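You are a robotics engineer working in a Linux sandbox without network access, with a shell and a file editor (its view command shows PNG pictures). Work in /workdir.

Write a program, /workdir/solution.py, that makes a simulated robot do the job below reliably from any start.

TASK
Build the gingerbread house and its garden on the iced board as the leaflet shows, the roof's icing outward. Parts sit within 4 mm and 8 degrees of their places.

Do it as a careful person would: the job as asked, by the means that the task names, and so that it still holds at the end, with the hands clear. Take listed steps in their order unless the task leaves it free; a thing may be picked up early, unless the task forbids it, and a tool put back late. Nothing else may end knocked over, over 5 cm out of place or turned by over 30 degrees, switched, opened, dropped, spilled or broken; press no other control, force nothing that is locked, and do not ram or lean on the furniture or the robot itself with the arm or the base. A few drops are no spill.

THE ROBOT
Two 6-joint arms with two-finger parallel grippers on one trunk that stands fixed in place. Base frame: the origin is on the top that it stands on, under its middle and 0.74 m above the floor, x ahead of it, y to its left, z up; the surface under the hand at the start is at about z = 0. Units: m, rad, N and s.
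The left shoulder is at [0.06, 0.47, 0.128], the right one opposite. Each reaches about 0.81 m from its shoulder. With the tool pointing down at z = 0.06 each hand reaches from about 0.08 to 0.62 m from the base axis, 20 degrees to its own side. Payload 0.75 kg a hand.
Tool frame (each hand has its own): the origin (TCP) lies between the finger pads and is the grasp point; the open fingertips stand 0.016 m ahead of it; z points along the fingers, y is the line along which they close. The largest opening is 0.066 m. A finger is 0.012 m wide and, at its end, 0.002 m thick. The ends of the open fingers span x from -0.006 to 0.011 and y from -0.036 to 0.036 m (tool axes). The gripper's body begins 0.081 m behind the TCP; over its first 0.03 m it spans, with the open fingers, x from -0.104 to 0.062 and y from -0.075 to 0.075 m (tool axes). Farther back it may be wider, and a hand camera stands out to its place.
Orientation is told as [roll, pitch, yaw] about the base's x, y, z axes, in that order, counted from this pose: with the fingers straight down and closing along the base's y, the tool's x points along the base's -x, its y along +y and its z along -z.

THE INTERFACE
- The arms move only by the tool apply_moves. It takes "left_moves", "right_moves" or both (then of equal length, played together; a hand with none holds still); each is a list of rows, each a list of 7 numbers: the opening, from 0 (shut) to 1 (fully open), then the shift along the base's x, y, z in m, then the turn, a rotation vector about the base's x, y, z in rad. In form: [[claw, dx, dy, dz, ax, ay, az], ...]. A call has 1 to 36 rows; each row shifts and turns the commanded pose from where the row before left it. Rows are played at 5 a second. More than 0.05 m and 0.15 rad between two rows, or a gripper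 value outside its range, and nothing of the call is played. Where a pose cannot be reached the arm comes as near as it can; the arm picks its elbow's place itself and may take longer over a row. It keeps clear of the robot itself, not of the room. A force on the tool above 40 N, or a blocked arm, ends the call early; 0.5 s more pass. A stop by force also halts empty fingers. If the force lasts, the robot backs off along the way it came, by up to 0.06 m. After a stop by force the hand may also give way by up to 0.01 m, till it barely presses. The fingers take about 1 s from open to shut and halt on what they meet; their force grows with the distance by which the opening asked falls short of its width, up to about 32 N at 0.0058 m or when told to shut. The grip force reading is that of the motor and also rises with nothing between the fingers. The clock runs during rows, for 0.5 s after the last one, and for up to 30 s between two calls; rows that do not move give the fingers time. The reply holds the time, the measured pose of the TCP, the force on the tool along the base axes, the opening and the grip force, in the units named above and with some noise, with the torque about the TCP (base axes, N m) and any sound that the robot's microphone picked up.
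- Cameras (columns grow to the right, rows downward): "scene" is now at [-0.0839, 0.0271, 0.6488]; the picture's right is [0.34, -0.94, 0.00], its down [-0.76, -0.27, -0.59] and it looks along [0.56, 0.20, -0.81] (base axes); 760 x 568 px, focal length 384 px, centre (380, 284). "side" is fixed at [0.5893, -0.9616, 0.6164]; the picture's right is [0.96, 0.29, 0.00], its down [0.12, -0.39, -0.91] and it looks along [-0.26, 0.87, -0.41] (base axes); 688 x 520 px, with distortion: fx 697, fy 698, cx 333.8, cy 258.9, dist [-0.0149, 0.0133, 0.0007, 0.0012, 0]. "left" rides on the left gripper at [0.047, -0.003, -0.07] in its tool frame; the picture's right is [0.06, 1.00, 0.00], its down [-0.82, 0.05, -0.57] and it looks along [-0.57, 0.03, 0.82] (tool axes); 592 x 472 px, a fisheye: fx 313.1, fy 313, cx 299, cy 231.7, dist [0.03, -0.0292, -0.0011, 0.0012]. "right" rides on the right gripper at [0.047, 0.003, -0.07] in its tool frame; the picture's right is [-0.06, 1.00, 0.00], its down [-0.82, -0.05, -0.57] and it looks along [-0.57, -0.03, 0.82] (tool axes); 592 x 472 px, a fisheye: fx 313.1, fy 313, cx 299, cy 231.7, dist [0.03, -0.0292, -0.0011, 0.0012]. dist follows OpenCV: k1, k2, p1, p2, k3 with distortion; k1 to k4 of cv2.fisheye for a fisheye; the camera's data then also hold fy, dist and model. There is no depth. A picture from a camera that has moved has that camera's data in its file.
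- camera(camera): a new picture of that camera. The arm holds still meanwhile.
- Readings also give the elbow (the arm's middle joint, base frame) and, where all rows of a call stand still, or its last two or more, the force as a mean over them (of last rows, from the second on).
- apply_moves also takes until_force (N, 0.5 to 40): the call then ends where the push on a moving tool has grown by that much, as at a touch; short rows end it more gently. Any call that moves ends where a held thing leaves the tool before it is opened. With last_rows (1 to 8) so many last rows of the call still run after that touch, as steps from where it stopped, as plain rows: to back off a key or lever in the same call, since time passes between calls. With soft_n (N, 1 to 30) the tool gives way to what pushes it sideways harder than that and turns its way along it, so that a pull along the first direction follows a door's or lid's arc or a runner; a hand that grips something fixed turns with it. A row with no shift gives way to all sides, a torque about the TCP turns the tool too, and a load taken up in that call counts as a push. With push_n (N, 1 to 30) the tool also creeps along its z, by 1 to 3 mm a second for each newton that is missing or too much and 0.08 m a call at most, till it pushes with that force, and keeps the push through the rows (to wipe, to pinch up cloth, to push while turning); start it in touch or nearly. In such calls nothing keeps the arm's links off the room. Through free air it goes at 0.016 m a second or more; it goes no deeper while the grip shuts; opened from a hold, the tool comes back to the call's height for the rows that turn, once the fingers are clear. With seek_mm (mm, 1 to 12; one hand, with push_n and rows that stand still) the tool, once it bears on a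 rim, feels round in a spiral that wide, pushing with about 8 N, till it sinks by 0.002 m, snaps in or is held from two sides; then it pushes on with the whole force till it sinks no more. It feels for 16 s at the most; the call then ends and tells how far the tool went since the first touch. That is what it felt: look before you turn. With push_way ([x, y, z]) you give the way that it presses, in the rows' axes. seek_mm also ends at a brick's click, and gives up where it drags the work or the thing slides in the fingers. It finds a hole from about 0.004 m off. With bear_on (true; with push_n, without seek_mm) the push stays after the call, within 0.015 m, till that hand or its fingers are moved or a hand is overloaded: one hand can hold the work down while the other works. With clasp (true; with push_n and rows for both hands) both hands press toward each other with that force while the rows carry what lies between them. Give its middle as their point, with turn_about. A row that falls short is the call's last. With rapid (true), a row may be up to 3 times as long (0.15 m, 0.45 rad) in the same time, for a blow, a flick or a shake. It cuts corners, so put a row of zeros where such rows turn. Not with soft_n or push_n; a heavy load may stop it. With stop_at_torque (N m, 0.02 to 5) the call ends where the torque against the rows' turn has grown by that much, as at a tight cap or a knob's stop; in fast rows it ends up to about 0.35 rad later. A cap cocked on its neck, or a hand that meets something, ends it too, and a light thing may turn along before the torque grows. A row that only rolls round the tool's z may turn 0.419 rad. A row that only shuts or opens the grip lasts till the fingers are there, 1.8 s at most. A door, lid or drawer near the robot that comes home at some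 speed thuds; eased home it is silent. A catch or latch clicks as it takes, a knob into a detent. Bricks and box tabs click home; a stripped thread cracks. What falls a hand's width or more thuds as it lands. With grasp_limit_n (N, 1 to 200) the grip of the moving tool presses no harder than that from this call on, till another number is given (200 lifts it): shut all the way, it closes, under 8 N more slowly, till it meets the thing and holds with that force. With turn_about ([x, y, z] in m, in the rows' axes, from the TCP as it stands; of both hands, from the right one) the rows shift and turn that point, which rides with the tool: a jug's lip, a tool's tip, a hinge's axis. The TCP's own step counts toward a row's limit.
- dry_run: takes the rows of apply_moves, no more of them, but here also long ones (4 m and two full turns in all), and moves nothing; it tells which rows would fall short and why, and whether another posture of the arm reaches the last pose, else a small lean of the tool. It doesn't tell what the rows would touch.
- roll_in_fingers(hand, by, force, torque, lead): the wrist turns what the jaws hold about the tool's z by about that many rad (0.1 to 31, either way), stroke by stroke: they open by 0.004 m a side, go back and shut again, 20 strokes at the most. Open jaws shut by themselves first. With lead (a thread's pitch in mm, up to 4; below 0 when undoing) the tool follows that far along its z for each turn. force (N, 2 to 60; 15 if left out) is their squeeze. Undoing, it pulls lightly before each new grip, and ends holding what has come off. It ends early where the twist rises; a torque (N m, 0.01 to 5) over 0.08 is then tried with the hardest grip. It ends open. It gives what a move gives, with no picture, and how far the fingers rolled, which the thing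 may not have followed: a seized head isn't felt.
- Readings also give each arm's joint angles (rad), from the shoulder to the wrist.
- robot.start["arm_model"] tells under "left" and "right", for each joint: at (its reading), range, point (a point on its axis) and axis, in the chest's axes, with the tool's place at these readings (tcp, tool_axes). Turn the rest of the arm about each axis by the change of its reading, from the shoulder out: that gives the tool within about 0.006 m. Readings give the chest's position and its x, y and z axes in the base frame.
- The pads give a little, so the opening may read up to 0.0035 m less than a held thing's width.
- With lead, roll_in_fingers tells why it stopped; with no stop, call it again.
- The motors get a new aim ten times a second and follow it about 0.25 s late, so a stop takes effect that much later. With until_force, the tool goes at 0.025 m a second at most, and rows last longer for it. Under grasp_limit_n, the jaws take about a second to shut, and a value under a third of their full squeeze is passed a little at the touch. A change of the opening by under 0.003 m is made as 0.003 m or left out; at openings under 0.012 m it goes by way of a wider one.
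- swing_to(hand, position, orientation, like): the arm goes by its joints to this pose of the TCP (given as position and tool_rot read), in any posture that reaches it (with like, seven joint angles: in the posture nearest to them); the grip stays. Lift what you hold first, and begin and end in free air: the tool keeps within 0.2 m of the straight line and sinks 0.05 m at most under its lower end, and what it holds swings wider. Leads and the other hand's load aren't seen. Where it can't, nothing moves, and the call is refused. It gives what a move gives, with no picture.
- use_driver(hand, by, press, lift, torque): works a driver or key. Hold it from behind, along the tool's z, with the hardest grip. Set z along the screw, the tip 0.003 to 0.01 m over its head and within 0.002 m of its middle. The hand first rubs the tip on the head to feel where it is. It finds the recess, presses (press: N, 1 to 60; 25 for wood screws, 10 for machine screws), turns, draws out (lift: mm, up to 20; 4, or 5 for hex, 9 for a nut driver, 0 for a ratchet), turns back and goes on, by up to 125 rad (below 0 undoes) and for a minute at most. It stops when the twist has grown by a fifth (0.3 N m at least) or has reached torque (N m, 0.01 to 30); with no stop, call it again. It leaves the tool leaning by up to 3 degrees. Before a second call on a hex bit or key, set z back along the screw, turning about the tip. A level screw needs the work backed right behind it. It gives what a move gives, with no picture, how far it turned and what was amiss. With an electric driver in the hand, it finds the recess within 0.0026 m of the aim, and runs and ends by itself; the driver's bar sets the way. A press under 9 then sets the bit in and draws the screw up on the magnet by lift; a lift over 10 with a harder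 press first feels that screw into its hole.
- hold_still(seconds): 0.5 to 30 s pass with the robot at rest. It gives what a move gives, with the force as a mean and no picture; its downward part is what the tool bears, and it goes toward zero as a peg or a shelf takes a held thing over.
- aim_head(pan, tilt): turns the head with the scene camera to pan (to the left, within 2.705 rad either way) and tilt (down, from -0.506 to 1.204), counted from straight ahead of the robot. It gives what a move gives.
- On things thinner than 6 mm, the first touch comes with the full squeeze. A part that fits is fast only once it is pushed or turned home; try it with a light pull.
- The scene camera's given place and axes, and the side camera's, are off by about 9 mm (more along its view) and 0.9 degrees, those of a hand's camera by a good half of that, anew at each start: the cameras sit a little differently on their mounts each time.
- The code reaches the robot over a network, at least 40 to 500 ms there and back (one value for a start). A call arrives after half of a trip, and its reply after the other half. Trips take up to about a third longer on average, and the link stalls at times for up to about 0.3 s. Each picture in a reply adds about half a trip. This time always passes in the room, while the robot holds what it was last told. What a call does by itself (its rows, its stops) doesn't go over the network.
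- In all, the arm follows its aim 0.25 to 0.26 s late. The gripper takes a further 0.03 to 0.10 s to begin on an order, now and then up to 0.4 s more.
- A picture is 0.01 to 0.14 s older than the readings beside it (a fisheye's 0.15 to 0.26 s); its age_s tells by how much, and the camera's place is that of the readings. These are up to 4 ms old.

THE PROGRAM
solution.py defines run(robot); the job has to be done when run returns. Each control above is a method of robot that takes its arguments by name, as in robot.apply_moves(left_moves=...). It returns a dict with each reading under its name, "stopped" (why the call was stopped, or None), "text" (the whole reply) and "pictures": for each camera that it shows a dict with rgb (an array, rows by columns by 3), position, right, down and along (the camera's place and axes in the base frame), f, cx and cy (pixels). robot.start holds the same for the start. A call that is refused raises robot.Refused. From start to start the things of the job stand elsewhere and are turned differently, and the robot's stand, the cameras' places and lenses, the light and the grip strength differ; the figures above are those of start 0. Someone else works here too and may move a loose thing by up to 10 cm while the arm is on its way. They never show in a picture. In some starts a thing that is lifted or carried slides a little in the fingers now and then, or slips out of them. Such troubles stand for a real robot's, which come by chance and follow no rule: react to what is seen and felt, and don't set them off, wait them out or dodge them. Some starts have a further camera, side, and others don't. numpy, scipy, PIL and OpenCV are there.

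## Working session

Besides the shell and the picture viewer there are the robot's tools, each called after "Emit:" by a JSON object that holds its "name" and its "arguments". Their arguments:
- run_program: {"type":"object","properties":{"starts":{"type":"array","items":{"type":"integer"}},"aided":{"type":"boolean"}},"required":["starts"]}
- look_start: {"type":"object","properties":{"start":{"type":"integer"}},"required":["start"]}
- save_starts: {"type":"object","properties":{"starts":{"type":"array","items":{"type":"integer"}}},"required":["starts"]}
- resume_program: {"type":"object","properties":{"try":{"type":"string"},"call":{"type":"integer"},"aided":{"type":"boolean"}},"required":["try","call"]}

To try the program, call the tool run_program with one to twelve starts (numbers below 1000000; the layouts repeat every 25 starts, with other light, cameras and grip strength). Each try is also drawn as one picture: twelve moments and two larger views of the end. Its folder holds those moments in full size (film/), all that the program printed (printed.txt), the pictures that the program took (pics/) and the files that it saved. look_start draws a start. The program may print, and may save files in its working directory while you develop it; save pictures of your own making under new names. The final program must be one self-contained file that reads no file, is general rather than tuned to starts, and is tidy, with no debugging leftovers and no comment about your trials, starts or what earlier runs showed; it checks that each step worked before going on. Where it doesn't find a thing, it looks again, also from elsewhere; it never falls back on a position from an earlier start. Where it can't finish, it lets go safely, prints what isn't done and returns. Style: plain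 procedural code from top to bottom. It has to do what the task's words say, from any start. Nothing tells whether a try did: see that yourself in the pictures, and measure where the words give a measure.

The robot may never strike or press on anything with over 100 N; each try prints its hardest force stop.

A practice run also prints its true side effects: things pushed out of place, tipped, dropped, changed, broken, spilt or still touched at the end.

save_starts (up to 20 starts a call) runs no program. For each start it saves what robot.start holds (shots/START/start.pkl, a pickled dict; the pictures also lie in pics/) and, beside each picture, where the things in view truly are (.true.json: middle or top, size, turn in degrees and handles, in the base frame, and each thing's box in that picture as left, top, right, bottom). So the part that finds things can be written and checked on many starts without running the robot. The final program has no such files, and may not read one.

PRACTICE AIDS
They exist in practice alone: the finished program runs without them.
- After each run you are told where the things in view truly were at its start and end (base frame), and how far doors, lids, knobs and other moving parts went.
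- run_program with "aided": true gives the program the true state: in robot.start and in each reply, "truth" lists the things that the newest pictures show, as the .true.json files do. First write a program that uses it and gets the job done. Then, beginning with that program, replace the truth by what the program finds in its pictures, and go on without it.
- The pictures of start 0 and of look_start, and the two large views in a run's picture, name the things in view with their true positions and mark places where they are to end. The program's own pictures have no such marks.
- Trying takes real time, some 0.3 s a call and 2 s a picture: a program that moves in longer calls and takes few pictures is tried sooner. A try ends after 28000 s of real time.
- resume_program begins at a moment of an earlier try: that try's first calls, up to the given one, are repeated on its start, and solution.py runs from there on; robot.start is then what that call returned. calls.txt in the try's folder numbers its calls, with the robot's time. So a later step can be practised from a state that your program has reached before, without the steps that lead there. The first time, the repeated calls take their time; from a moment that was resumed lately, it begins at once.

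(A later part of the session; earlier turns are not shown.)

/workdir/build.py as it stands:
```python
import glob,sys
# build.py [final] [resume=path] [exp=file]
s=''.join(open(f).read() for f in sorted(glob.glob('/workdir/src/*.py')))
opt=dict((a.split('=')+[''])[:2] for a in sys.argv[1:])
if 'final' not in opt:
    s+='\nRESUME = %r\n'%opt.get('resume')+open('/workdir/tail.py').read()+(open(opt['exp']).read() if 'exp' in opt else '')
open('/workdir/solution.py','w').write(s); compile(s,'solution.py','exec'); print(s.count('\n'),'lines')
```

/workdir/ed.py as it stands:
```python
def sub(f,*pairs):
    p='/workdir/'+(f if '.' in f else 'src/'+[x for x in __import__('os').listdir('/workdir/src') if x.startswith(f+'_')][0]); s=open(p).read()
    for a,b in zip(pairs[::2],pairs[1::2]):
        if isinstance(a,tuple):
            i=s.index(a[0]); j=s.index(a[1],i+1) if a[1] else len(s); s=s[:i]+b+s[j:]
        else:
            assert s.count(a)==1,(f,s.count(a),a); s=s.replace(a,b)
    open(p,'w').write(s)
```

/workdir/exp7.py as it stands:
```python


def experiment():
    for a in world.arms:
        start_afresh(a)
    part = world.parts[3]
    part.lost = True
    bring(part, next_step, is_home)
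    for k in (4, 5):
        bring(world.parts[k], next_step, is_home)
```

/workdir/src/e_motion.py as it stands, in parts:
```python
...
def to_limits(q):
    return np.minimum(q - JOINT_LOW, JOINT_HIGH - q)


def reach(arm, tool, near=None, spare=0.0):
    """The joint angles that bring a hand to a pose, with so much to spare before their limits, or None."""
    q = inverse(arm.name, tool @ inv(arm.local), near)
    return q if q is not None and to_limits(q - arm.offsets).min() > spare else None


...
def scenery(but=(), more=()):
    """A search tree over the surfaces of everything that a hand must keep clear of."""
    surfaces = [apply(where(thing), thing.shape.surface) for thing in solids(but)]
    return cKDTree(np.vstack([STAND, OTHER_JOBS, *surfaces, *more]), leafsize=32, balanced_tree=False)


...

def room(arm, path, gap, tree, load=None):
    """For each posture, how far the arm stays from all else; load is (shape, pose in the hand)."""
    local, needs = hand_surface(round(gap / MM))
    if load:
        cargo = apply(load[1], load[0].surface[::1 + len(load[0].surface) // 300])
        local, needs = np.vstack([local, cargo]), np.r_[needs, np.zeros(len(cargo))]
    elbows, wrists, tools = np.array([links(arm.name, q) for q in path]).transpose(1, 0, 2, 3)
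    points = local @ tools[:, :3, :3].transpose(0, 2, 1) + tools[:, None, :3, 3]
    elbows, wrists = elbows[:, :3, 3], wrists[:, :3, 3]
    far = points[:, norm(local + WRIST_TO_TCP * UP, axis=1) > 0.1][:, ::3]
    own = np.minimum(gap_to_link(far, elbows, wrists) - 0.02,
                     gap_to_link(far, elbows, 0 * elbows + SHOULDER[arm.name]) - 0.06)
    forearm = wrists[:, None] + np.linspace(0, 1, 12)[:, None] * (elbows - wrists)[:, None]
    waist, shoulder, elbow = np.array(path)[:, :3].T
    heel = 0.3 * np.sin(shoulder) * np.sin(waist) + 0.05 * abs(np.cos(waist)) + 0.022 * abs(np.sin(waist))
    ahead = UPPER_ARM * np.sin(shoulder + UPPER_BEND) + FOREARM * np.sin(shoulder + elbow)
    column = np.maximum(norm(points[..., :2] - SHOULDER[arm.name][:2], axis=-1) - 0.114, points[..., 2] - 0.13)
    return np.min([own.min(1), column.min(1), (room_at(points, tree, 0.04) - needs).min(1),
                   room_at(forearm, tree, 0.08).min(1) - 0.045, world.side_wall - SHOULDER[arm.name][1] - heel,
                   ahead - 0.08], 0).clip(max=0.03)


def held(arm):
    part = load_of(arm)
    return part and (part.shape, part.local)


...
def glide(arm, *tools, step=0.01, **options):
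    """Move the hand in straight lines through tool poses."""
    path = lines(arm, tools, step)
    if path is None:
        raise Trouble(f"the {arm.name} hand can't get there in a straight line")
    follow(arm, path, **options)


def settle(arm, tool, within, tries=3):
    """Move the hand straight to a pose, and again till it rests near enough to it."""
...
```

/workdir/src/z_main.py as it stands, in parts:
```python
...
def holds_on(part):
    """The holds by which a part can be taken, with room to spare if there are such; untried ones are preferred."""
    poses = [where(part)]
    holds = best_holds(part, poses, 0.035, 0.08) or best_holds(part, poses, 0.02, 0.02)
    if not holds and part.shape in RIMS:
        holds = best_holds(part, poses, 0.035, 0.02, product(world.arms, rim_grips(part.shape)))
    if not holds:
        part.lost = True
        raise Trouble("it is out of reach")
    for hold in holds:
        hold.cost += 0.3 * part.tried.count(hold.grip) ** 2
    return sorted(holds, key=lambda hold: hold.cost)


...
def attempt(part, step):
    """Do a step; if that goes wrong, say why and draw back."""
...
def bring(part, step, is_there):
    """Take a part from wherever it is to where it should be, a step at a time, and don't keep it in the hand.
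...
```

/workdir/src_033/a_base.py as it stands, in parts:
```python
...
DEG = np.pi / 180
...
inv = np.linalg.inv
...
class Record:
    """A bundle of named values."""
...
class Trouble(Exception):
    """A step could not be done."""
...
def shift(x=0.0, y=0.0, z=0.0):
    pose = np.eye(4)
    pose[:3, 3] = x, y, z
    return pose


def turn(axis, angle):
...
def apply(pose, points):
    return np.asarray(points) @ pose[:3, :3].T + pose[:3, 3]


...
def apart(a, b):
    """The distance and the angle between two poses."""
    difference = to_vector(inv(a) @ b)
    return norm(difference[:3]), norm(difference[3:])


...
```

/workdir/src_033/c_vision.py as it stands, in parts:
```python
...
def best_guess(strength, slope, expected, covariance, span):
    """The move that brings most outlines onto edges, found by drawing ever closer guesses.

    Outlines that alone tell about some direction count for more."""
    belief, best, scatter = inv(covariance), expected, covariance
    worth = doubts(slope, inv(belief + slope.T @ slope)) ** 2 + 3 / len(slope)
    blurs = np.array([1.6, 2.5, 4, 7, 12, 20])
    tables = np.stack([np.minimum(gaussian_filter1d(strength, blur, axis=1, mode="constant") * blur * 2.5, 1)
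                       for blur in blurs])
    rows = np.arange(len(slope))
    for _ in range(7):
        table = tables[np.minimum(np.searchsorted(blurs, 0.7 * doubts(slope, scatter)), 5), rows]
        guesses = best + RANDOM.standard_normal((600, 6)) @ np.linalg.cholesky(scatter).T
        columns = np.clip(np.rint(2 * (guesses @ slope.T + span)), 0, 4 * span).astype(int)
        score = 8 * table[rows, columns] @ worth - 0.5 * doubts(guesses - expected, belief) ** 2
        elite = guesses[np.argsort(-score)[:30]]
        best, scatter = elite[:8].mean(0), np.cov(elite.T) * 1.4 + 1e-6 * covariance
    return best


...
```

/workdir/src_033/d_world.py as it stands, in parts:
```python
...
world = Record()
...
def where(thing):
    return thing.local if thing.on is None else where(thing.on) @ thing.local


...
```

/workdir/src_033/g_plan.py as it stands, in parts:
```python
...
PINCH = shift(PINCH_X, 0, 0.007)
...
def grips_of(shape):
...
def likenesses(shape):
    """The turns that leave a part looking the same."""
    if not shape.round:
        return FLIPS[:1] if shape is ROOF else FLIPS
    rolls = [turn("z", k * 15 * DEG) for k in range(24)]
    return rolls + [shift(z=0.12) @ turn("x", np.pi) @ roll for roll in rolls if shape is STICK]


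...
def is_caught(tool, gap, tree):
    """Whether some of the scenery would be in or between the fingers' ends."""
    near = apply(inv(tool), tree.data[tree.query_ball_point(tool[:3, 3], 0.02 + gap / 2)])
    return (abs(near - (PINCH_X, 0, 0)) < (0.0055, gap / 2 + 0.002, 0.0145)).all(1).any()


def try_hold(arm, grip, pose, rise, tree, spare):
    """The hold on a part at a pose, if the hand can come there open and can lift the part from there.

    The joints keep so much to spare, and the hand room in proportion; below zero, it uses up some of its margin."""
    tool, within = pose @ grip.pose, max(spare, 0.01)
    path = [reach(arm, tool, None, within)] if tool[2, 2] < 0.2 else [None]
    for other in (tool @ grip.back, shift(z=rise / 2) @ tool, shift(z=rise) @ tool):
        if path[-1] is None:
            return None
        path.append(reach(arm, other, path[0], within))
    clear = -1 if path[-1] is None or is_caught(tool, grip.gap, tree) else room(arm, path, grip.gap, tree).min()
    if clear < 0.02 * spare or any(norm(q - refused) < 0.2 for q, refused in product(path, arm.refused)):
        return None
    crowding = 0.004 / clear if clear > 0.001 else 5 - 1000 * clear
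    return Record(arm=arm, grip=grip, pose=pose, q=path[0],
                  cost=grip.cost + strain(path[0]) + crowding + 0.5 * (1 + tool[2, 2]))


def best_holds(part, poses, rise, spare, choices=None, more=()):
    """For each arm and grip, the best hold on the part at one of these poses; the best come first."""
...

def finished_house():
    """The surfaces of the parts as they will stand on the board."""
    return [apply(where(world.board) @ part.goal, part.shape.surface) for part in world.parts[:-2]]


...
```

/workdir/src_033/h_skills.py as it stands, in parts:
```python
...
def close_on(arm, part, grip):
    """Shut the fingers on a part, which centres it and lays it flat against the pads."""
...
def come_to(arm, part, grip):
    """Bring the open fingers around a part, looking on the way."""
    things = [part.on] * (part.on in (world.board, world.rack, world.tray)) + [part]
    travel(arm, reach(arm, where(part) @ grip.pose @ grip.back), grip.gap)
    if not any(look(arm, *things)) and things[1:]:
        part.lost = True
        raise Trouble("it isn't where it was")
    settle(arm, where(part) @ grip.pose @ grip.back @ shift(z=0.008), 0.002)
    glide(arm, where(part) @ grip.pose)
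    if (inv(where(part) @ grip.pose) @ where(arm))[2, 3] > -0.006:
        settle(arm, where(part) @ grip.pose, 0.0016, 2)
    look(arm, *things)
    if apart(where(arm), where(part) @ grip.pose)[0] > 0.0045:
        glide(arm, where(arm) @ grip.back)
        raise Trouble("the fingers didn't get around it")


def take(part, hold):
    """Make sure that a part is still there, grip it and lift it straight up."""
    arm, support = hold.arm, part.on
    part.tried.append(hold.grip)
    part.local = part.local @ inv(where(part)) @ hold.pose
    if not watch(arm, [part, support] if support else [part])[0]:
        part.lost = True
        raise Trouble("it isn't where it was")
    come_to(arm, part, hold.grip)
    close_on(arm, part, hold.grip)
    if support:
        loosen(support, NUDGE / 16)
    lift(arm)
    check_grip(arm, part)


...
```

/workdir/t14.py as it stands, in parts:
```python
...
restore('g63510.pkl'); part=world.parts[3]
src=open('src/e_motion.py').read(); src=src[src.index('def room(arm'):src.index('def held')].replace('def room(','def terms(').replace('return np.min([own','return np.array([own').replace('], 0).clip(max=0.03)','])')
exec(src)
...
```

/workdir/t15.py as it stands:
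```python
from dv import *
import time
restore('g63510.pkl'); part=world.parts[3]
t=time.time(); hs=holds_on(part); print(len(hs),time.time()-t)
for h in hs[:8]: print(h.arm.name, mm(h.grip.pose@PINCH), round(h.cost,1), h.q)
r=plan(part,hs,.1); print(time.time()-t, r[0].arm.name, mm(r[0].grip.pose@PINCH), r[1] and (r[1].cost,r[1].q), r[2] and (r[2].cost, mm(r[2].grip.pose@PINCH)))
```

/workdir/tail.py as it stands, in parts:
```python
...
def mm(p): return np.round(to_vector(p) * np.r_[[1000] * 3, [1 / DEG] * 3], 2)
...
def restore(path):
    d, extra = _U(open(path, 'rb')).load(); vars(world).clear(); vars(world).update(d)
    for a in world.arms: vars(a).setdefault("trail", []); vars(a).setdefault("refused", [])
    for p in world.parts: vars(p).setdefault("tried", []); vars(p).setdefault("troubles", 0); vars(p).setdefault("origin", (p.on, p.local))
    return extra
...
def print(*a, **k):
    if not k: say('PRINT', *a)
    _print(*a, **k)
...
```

```bash
cd /workdir && rm -rf src_034 && cp -r src src_034 && python3 - <<'E'
from ed import sub
sub('g','''    return Record(arm=arm, grip=grip, pose=pose, q=path[0],
                  cost=''','''    return Record(arm=arm, grip=grip, approach=grip, pose=pose, q=path[0],
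                  cost=''',
'''def finished_house():''','''def slanted_holds(part):
    """Holds on a plate that leans on something: the fingers come wide open and more steeply, to tip it up."""
    if part.shape.round or not 0.3 < where(part)[2, 2] < 0.94:
        return []
    tree, holds = scenery([part]), []
    for arm, grip, like, angle in product(world.arms, grips_of(part.shape), likenesses(part.shape), (20, 35)):
        pose, pinch = where(part) @ like, (grip.pose @ PINCH)[:3, 3]
        tipping = turn("x", -np.sign(pose[2, 1]) * angle * DEG)
        slanted = shift(*pinch - apply(tipping, pinch)) @ tipping @ grip.pose
        approach = Record(pose=slanted, back=grip.back, gap=0.014 + 0.0004 * angle, cost=grip.cost)
        hold = try_hold(arm, approach, pose, 0.035, tree, 0.08)
        if hold and try_hold(arm, grip, pose @ tipping, 0.035, tree, 0.08):
            hold.grip, hold.tipping = grip, tipping
            holds.append(hold)
    return holds


def finished_house():''')
sub('h','''    come_to(arm, part, hold.grip)
    close_on(arm, part, hold.grip)
    if support:''','''    come_to(arm, part, hold.approach)
    if hold.approach is not hold.grip:
        part.local = part.local @ hold.tipping
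        glide(arm, where(part) @ hold.grip.pose, step=0.004, touching=True)
    close_on(arm, part, hold.grip)
    if support:''',
'''    settle(arm, where(part) @ grip.pose @ grip.back @ shift(z=0.008), 0.002)
    glide(arm, where(part) @ grip.pose)
''','''    before = where(part) @ grip.pose @ grip.back @ shift(z=0.008)
    settle(arm, before, 0.002)
    if apart(where(arm), before)[0] > 0.0055:
        raise Trouble("something is in the hand's way")
    glide(arm, where(part) @ grip.pose)
''')
sub('z','''    holds = best_holds(part, poses, 0.035, 0.08) or best_holds(part, poses, 0.02, 0.02)
''','''    holds = best_holds(part, poses, 0.035, 0.08) or slanted_holds(part) or best_holds(part, poses, 0.02, 0.02)
''','''        part.lost = True
        raise Trouble("it is out of reach")''','''        part.lost, part.troubles = True, part.troubles + 3
        raise Trouble("it is out of reach")''')
E
sed -i 's/for h in hs\[:8\]: print(h.arm.name, mm(h.grip.pose@PINCH), round(h.cost,1), h.q)/for h in hs[:8]: print(h.arm.name, mm(h.grip.pose@PINCH), round(h.cost,1), h.q, h.approach.gap)/' t15.py; python3 t15.py; python3 t17.py
```

```text
027_start1205 120 side wall tilt 90 roll -2 [247.4 448.5  15.8] it is out of reach
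027_start1205 164 lower tree half tilt 31 roll -24 [ 292.8 -104.4   43.3] 24 holds, best 1.0 right [-11.6   0.   37.9 180.    0.    0. ] w0.006
027_start138 71 side wall tilt 24 roll -0 [189.  422.2  48.4] 7 holds, best 2.0 left [  34.6    0.    57.4   -0.  -135.    -0. ] w0.006
027_start244 221 window gable tilt 50 roll -0 [381.9 432.   48.8] 1 holds, best 4.8 left [-53.    0.   64.9   0.  120.    0. ] w0.006
027_start244 754 lower tree half tilt 23 roll 0 [ 293.7 -177.8   40. ] 30 holds, best 3.6 right [  5.8   0.   31.9 180.    0.    0. ] w0.006
027_start244 1742 pointed tree half tilt 17 roll 0 [ 356.2 -106.3   42.9] 100 holds, best 0.2 right [  0.   0.  64.   0. 180.   0.] w0.006
027_start244 1856 fence tilt 99 roll -4 [ 273.9 -166.3   23.3] it is out of reach
027_start346 102 side wall tilt 16 roll -0 [268.1 461.7  47.1] 13 holds, best 4.7 left [  -4.4    0.    70.9 -178.5   -0.    23.5] w0.006
027_start447 100 side wall tilt 91 roll 1 [212.9 426.6  10.1] it is out of reach
027_start447 328 fence tilt 23 roll 0 [ 246.2 -104.1   33.5] 95 holds, best 0.7 right [  0.4   0.   29.3 180.    0.    0. ] w0.006
027_start649 100 side wall tilt 63 roll -1 [224.  435.6  37.6] 3 holds, best 2.0 left [-29.4   0.   70.4   0.  135.    0. ] w0.006
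027_start649 687 gingerbread man tilt 87 roll -21 [265.3  37.7  10.5] it is out of reachTraceback (most recent call last):
  File "/workdir/t15.py", line 4, in <module>
    t=time.time(); hs=holds_on(part); print(len(hs),time.time()-t)
                      ~~~~~~~~^^^^^^
  File "/workdir/src/z_main.py", line 68, in holds_on
    raise Trouble("it is out of reach")
dv.Trouble: it is out of reach
```

```bash
cd /workdir && cat > t18.py <<'E'
from dv import *
restore('g63510.pkl'); part=world.parts[3]
src=open('src/e_motion.py').read(); src=src[src.index('def room(arm'):src.index('def held')].replace('def room(','def terms(').replace('return np.min([own','return np.array([own').replace('], 0).clip(max=0.03)','])')
exec(src)
tree=scenery([part]); rows=[]; arm=world.arms[0]
print(where(part)[2], [mm(inv(where(world.rack))@where(p)) for p in world.parts[3:6]])
for grip, like, angle in product(grips_of(part.shape), likenesses(part.shape), (20, 35,50)):
    pose, pinch = where(part) @ like, (grip.pose @ PINCH)[:3, 3]
    tipping = turn("x", -np.sign(pose[2, 1]) * angle * DEG)
    tool = pose@shift(*pinch - apply(tipping, pinch)) @ tipping @ grip.pose; gap=0.014 + 0.0004 * angle
    qs=[reach(arm,t,None,-1) for t in (tool,tool@grip.back,shift(z=.035)@tool,pose@tipping@grip.pose)]
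    if all(q is not None for q in qs) and tool[2,2]<.2:
        t=terms(arm,qs,gap,tree).min(1); lim=np.min([to_limits(q-arm.offsets) for q in qs],0)
        rows.append((min(lim.min()/30,t.min()),angle,mm(like@grip.pose@PINCH)[[0,2]],(tool[:3,2]*10),qs[0],'lim',round(lim.min(),2),lim.argmin(),is_caught(tool,gap,tree),t*1000))
rows.sort(key=lambda r:-r[0])
for r in rows[:60:3]: print(*r[1:])
E
python3 t18.py
```

```text
[-0.   0.8  0.6  0. ] [array([  1.2, 102.2,  20.2,  50.3,   0.3,  -0. ]), array([  0., -20.,   8.,   0.,  -0.,  -0.]), array([-0. , 21. ,  7.8,  9.3,  0.1,  0.3])]
50 [-56.8  61.8] [-0.8 -4.9 -8.7] [ 0.3  0.1  2.1 -0.5  1.2  2.3] lim 0.65 5 False [ 79.5 115.2   7.5  16.3 106.3 247.5]
50 [  0.9 111.8] [ 0.5  2.6 -9.6] [-0.4 -0.2  2.3  0.3  1.2  1.2] lim 0.74 2 True [ 79.6  67.7   5.9 120.7  86.3 184.8]
50 [  1.5 111.2] [ 0.9  5.  -8.6] [-0.6 -0.1  2.2  0.5  1.3 -2.2] lim 0.76 2 True [ 75.2  70.7   5.2 131.6  90.1 200.2]
50 [ -1.5 111.2] [-0.8 -4.9 -8.7] [ 0.2 -0.1  2.3 -0.5  1.2 -1. ] lim 0.73 2 True [ 80.9  68.2   5.1  59.  118.1 193.2]
50 [  0.9 110.2] [  0.1   0.  -10. ] [-0.2 -0.2  2.3  0.   1.1 -1.6] lim 0.73 2 True [ 80.9  68.    5.  121.7 101.6 176.5]
50 [ -0.9 110.2] [  0.1   0.  -10. ] [-0.2 -0.2  2.3  0.   1.1 -1.6] lim 0.73 2 True [ 80.9  68.    4.8 121.9 102.3 176.4]
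50 [  2.2 109.9] [ 0.5  2.6 -9.6] [-0.4 -0.2  2.3  0.3  1.2 -1.9] lim 0.75 2 True [ 80.9  68.7   4.3 120.8  87.1 184.8]
50 [  0.5 110. ] [ 1.2  7.  -7. ] [-0.7  0.   2.2  0.7  1.4 -2.4] lim 0.61 5 True [ 59.5  76.8   4.2 125.1 110.  220.9]
50 [  2.3 109.4] [ 0.9  5.  -8.6] [-0.6 -0.1  2.2  0.5  1.3 -2.2] lim 0.76 2 True [ 75.1  72.2   3.9 132.7  91.2 201.8]
50 [ -0.5 110. ] [-1.1 -6.9 -7.1] [ 0.3  0.   2.3 -0.7  1.4 -0.8] lim 0.7 4 True [ 80.9  72.2   3.5  11.6 109.1 211.2]
50 [ 13.6 105.8] [-0.4 -2.5 -9.7] [-0.1 -0.2  2.3 -0.3  1.1  1.8] lim 0.73 2 True [ 79.7  71.4   2.1 125.6 114.9 180.9]
50 [-13.6 105.8] [ 0.5  2.6 -9.6] [-0.4 -0.2  2.3  0.3  1.1 -1.9] lim 0.74 2 True [ 80.9  71.3   1.9 121.4  89.6 184.4]
35 [  0.9 111.8] [ 2.9  2.2 -9.3] [-0.5 -0.4  2.4  0.4  0.9 -2.1] lim 0.57 2 True [ 80.9  43.9   1.5  91.9  55.6 128. ]
35 [ 13.1 102.3] [ 2.9  2.2 -9.3] [-0.5 -0.3  2.4  0.4  0.9 -2.2] lim 0.59 2 True [ 80.9  51.3   1.5  95.1  56.3 138.4]
35 [ -0.1 111.4] [ 0.7 -7.2 -6.9] [ 0.4 -0.1  2.4 -0.8  1.3  2.7] lim 0.27 5 True [ 65.5  51.9   1.4  10.2 121.1 174. ]
50 [-43.7  70.6] [-0.8 -4.9 -8.7] [ 0.3  0.   2.2 -0.5  1.2  2.2] lim 0.67 5 False [ 79.4 105.2   1.4  27.4 110.  235.8]
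35 [ -1.5 111.2] [ 1.4 -5.3 -8.4] [ 0.3 -0.2  2.4 -0.7  1.1 -0.7] lim 0.58 2 True [ 80.9  46.6   1.3  50.3 126.9 150.8]
35 [56.8 61.8] [ 3.1  4.6 -8.3] [-0.8  0.1  2.2  0.7  1.1  0.5] lim 0.78 2 False [ 80.9 108.1   1.3 115.5 116.  224. ]
35 [ -0.9 111.8] [ 2.1 -2.9 -9.3] [ 0.1 -0.4  2.4 -0.4  0.9 -1.1] lim 0.56 2 True [ 80.9  42.6   1.2 106.3 122.4 122.9]
35 [27.5 88.2] [ 2.6 -0.4 -9.6] [-0.3 -0.3  2.4  0.1  0.8 -1.8] lim 0.53 4 False [ 80.9  57.8   1.2 102.4  74.8 129.6]
```

```bash
cd /workdir && python3 - <<'E'
from ed import sub
sub('g','''    if part.shape.round or not 0.3 < where(part)[2, 2] < 0.94:
        return []
    tree, holds = scenery([part]), []
    for arm, grip, like, angle in product(world.arms, grips_of(part.shape), likenesses(part.shape), (20, 35)):
''','''    tree, holds, lean = scenery([part]), [], np.arccos(where(part)[2, 2]) / DEG
    angles = np.arange(20, lean + 5, 15) if lean < 72 and not part.shape.round else []
    for arm, grip, like, angle in product(world.arms, grips_of(part.shape), likenesses(part.shape), angles):
''','''hold = try_hold(arm, approach, pose, 0.035, tree, 0.08)''','''hold = try_hold(arm, approach, pose, 0.035, tree, 0.04)''')
E
python3 t15.py; python3 build.py resume=/workdir/v/194.pkl exp=exp7.py; python3 - <<'E'
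s=open('/workdir/exp7.py').read().replace('''    for k in (4, 5):
        bring(world.parts[k], next_step, is_home)
''','').replace('    bring(part, next_step, is_home)','    for _ in range(7):\n        if part.on in world.arms: break\n        attempt(part, next_step)')
open('/workdir/exp7.py','w').write(s)
E
python3 build.py resume=/workdir/v/194.pkl exp=exp7.py
```

```text
45 3.0429294109344482
left [  56.8    0.    61.8 -173.9   -0.    46.6] 2.4 [ 0.3  0.1  2.1 -0.5  1.2  2.3] 0.034
left [-56.    0.   63.5   0.  150.    0. ] 2.5 [ 0.3  0.1  2.1 -0.5  1.2  2.3] 0.034
left [  44.5    0.    68.9 -173.9   -0.    46.6] 3.4 [ 0.3  0.1  2.2 -0.5  1.2  2.3] 0.034
left [  44.5    0.    68.9   -0.  -150.    -0. ] 3.6 [-0.7  0.1  2.1  0.5  1.2  0.8] 0.034
left [-27.5   0.   88.2   0.  180.    0. ] 3.7 [-0.1 -0.3  2.4 -0.   0.8  1.6] 0.028
left [ 29.3   0.   86.2 180.    0.    0. ] 3.7 [-0.1 -0.3  2.4 -0.   0.8  1.6] 0.028
left [-56.    0.   63.5   0.  150.    0. ] 3.7 [-0.7  0.1  2.1  0.5  1.3 -2.3] 0.034
left [ 29.3   0.   86.2   0.  180.    0. ] 3.8 [-0.1 -0.3  2.4 -0.   0.8 -1.5] 0.028
3.3500559329986572 left [-27.5   0.   88.2   0.  180.    0. ] (np.float64(1.056954890512711), array([-0.7, -0. ,  2. ,  0. ,  1.2,  2.2])) None
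2384 lines
2384 lines
```

Emit:
{"name": "resume_program", "arguments": {"try": "033_start63510", "call": 194}}

```text
start 63510: the program ran to its end; ended at 640 s after 45 calls; force stops 0; side effects: gb gable1 is still touched; picture: runs/038_start63510/film.png
truly, at the start (base frame, m): iced house board middle [0.302, 0.171, 0.008], turned 12.0 degrees; gingerbread side wall middle [0.201, 0.437, 0.048], turned -100.0 degrees; gingerbread roof panel middle [0.279, 0.423, 0.05], turned -100.0 degrees; gingerbread door gable middle [0.358, 0.409, 0.07], turned -100.0 degrees; lower tree half middle [0.261, -0.106, 0.042], turned -85.0 degrees; pointed tree half middle [0.306, -0.102, 0.051], turned -85.0 degrees; gingerbread side wall middle [0.24, 0.43, 0.048], turned -100.0 degrees; gingerbread roof panel middle [0.319, 0.416, 0.05], turned -100.0 degrees; gingerbread window gable middle [0.398, 0.403, 0.07], turned -100.0 degrees; lower tree half middle [0.267, -0.19, 0.042], turned -85.0 degrees; pointed tree half middle [0.312, -0.186, 0.051], turned -85.0 degrees; gingerbread man middle [0.216, -0.108, 0.047], turned -85.0 degrees; gingerbread fence middle [0.222, -0.187, 0.034], turned -85.0 degrees; lollipop middle [0.494, -0.078, 0.009], turned 23.0 degrees; lollipop middle [0.517, -0.214, 0.009], turned 161.0 degrees; striped candy stick middle [0.169, -0.155, 0.03], turned -85.0 degrees
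truly, at the end (base frame, m): iced house board middle [0.302, 0.171, 0.008], turned 12.0 degrees; gingerbread side wall middle [0.253, 0.192, 0.048], turned -78.0 degrees; gingerbread roof panel middle [0.311, 0.406, 0.05], turned -102.0 degrees; gingerbread door gable middle [0.304, 0.159, 0.078], turned 12.0 degrees; lower tree half middle [0.261, -0.106, 0.042], turned -85.0 degrees; pointed tree half middle [0.306, -0.102, 0.051], turned -85.0 degrees; gingerbread side wall middle [0.337, 0.21, 0.048], turned -78.0 degrees; gingerbread roof panel middle [0.356, 0.395, 0.05], turned -102.0 degrees; gingerbread window gable middle [0.427, 0.379, 0.171], turned -102.0 degrees; lower tree half middle [0.267, -0.19, 0.042], turned -85.0 degrees; pointed tree half middle [0.312, -0.186, 0.051], turned -85.0 degrees; gingerbread man middle [0.216, -0.108, 0.047], turned -85.0 degrees; gingerbread fence middle [0.222, -0.187, 0.034], turned -85.0 degrees; lollipop middle [0.494, -0.078, 0.009], turned 23.0 degrees; lollipop middle [0.517, -0.214, 0.009], turned 161.0 degrees; striped candy stick middle [0.169, -0.155, 0.03], turned -85.0 degrees
window gable: the fingers missed it
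calls 239 real 100 cpu 32 sim 639.5
```

```bash
cd /workdir && grep -v "fingers [0-9]\|sight.*\(board\)" runs/038_start63510/log.txt | cut -c1-190 | head -120; ls runs/038_start63510/st | tr '\n' ' '
```

```text
[196] === CK 196 find_again window gable on None t 2
[197] travel left [358.1 388.5 300.3] err [ 0.7 -0.1 -0.4 -0.1 -0.   0.2] cpu 0.0
[198] FALLEN 198 window gable True [347.6 409.   60.7  36.2 -43.6 -92. ] None
[199] travel left [331.3 322.5 139.9] err [ 0.3 -0.  -0.1 -0.   0.4 -0.2] cpu 0.1
[200]   sight 200l window gable ok 126/0.83s2 [-2.  -0.7 -0.2  0.1  0.6 -0.6] eye17,7,12
[201] travel left [390.9 463.4 150.7] err [-0.6 -2.6  0.7  0.3 -0.2 -0.1] cpu 0.1
[202]   sight 202l window gable NO 102/0.56s-1 102/0.56s-1 102/0.56s-1 102/0.56s-1 eye-10,16,7
[203] travel left [397.1 380.  102.9] err [ 2.4 -0.2 -0.8  0.2  0.2  0.5] cpu 0.1
[204]   sight 204l window gable ok 113/0.64s3 114/0.65s3 114/0.65s3 115/0.66s3 [-1.4  0.8 -1.4 -0.   0.  -0.2] eye9,11,5
[204] === CK 204 take window gable left grip [ 29.3   0.   86.2 180.    0.    0. ] cost 3.3 t 27
[205] travel left [346.5 387.8 164.5] err [ 0.9 -0.4 -0.4 -0.1  0.1 -0.1] cpu 0.1
[206]   sight 206l window gable ok 175/0.80s0 175/0.80s0 175/0.80s0 175/0.80s0 [ 0.5 -0.5 -0.1 -0.1  0.  -0.1] eye-4,-10,20
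[208] travel left [319.2 440.7 130.2] err [-0.4 -0.2  1.  -0.1  0.1 -0. ] cpu 0.2
[209]   sight 209l window gable ok 116/0.70s3 116/0.70s3 116/0.70s3 116/0.70s3 [-1.6 -1.1 -0.  -0.3  0.1 -0. ] eye7,-7,18
[210]    glide l err [ 0.2 -0.5 -1.7 -0.1 -0.  -0.1] F [0.1, -0.3, 4.8]
[211]    glide l err [ 2.2  2.3 -5.1 -1.1  0.7  0.4] F [-6.9, 2.5, 19.9]
[212]    glide l err [ 3.   0.8 -1.7 -0.5  0.4  0.1] F [-15.6, 4.1, 26.8]
[213]    glide l err [ 3.1  2.  -1.3 -0.4 -0.  -0. ] F [-15.2, 5.1, 24.4]
[214]   sight 214l window gable NO 51/0.38s-1 94/0.67s149 94/0.67s149 92/0.65s150 eye7,-4,14
[215]    glide l* err [-4.9 -5.8  9.6  1.7 -0.7 -0.7] F [-9.4, 3.2, -0.6]
[218]    glide l err [-6.4 -3.1 10.3  1.3 -0.8 -0.5] F [0.9, -0.8, -5.9]
[218]    closed 0.0185 0.0
[218] PRINT window gable: the fingers missed it
[219]    glide l err [-0.3 -0.9 -0.1 -0.  -0.1  0.1] F [1.7, -1.0, -6.2]
[219] === CK 219 find_again window gable on None t 50
[220] travel left [346.7 382.6 259. ] err [-1.8  0.2  0.4  0.1 -0.2  0.1] cpu 0.0
[221] FALLEN 221 window gable True [381.1 387.8  58.9 -42.2 -34.9  72.7] None
[222] travel left [402.2 340.1 116.3] err [-0.1  2.3  0.4  0.1 -0.   0. ] cpu 0.1
[223]   sight 223l window gable ok 144/0.76s2 147/0.77s4 147/0.77s4 147/0.77s4 [ 0.1 -0.1  0.2  0.1  0.2  0.5] eye-3,-14,8
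[224] travel left [411.  438.5 210.2] err [ 0.7 -2.9 -2.9 -0.1  0.2  0.4] cpu 0.0
[225]   sight 225l window gable NO 115/0.49s-1 116/0.49s-1 116/0.49s-1 116/0.49s-1 eye11,-17,17
[226] travel left [427.6 394.1 152.2] err [-2.3  0.6  3.5  0.1  0.4 -0.1] cpu 0.0
[227]   sight 227l window gable ok 146/0.65s2 145/0.65s2 144/0.65s2 143/0.64s2 [ 1.5  0.1  0.1  0.1 -0.2 -0.3] eye2,-15,15
[227] === CK 227 take window gable left grip [  0.9   0.  110.2 180.    0.    0. ] cost 0.3 t 78
[228] travel left [371.  236.5 156.8] err [ 1.2 -1.  -0.1 -0.   0.2  0.2] cpu 0.1
[229]   sight 229l window gable ok 111/0.60s2 110/0.60s-1 110/0.60s-1 112/0.61s2 [ 0.9 -0.7  1.4  0.2 -0.1 -0.2] eye-22,-9,14
[231] travel left [345.3 393.  130.8] err [ 0.1  1.4 -0.2  0.3  0.  -0.1] cpu 0.1
[232]   sight 232l window gable ok 122/0.65s1 122/0.65s1 122/0.65s1 122/0.65s1 [-0.7  0.7  0.4  0.   0.   0.1] eye4,-8,17
[233]    glide l err [ 0.7 -1.6 -0.4 -0.4  0.   0.1] F [8.4, -2.7, 2.1]
[234]    glide l err [-0.8  0.3 -1.7 -0.1 -0.2 -0. ] F [0.4, -0.2, 5.5]
[235]    glide l err [-0.2 -0.3  0.6 -0.2  0.1  0.1] F [1.7, -0.8, 5.1]
[236]   sight 236l window gable ok 112/0.70s0 113/0.71s0 113/0.71s0 113/0.71s0 [ 0.1  0.1 -0.1 -0.  -0.   0. ] eye4,-5,15
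[237]    glide l* err [ 1.1 -0.9  2.7  0.1 -0.1  0.4] F [-10.5, 2.8, -2.9]
[238]    closed 0.0049 20.0
[239] PRINT calls 239 real 100 cpu 32 sim 639.5
198.pkl 198.png 200.pkl 200.png 202.pkl 202.png 204.pkl 204.png 206.pkl 206.png 209.pkl 209.png 214.pkl 214.png 221.pkl 221.png 223.pkl 223.png 225.pkl 225.png 227.pkl 227.png 229.pkl 229.png 232.pkl 232.png 236.pkl 236.png 
```

```bash
cd /workdir && python3 pm.py 038_start63510 3 0.9 206 209 214 227 232 236; cat pm.py | head -20
```

```text
# pm.py RUN cols scale call...   pictures of a run by the number of their camera call
import sys,glob,cv2,numpy as np
d='runs/'+sys.argv[1]; cols=int(sys.argv[2]); sc=float(sys.argv[3])
cs=[int(l.split()[0]) for l in open(d+'/calls.txt') if 'camera' in l]
fs=[f for f in sorted(glob.glob(d+'/pics/*t.png'),key=lambda f:int(f.split('/')[-1].split('_')[0])) if '/000_' not in f]
ims=[]
for c in map(int,sys.argv[4:]):
    f=fs[cs.index(c)]; im=cv2.resize(cv2.imread(f),None,fx=sc,fy=sc,interpolation=cv2.INTER_AREA); im=(255*(im/255.)**.8).astype(np.uint8)
    cv2.putText(im,str(c)+f.split('_')[-1][0],(5,25),0,.8,(0,255,255),2); ims.append(im)
while len(ims)%cols: ims.append(ims[0]*0)
cv2.imwrite('v/a.png',np.vstack([np.hstack(ims[i:i+cols]) for i in range(0,len(ims),cols)])); print(len(cs),len(fs))Traceback (most recent call last):
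  File "/workdir/pm.py", line 8, in <module>
    f=fs[cs.index(c)]; im=cv2.resize(cv2.imread(f),None,fx=sc,fy=sc,interpolation=cv2.INTER_AREA); im=(255*(im/255.)**.8).astype(np.uint8)
      ~~^^^^^^^^^^^^^
IndexError: list index out of range
```

View /workdir/v/a.png

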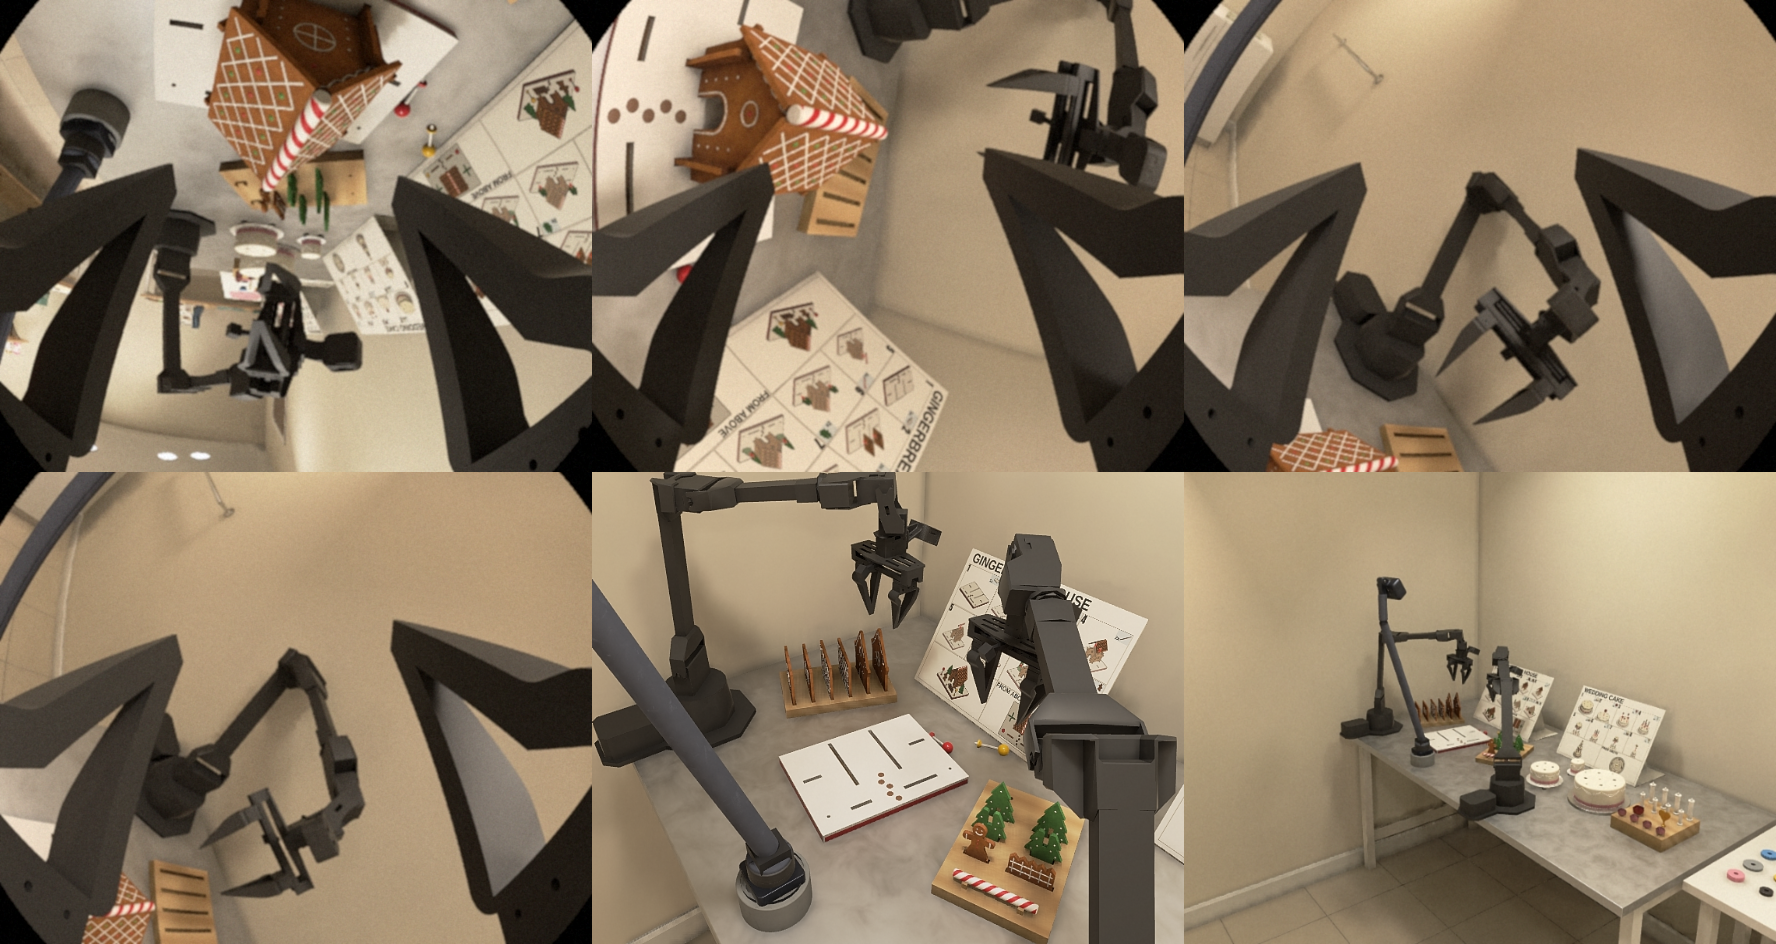

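```bash
cd /workdir && python3 - <<'E'
import cv2,numpy as np
ims=[]
for c in (206,209,214,227,232,236):
    im=cv2.imread(f'runs/038_start63510/st/{c}.png'); im=(255*(im/255.)**.8).astype(np.uint8); cv2.putText(im,str(c),(5,25),0,.8,(0,255,255),2); ims.append(im)
cv2.imwrite('v/a.png',np.vstack([np.hstack(ims[:3]),np.hstack(ims[3:])]))
E
```

```text
(no output)
```

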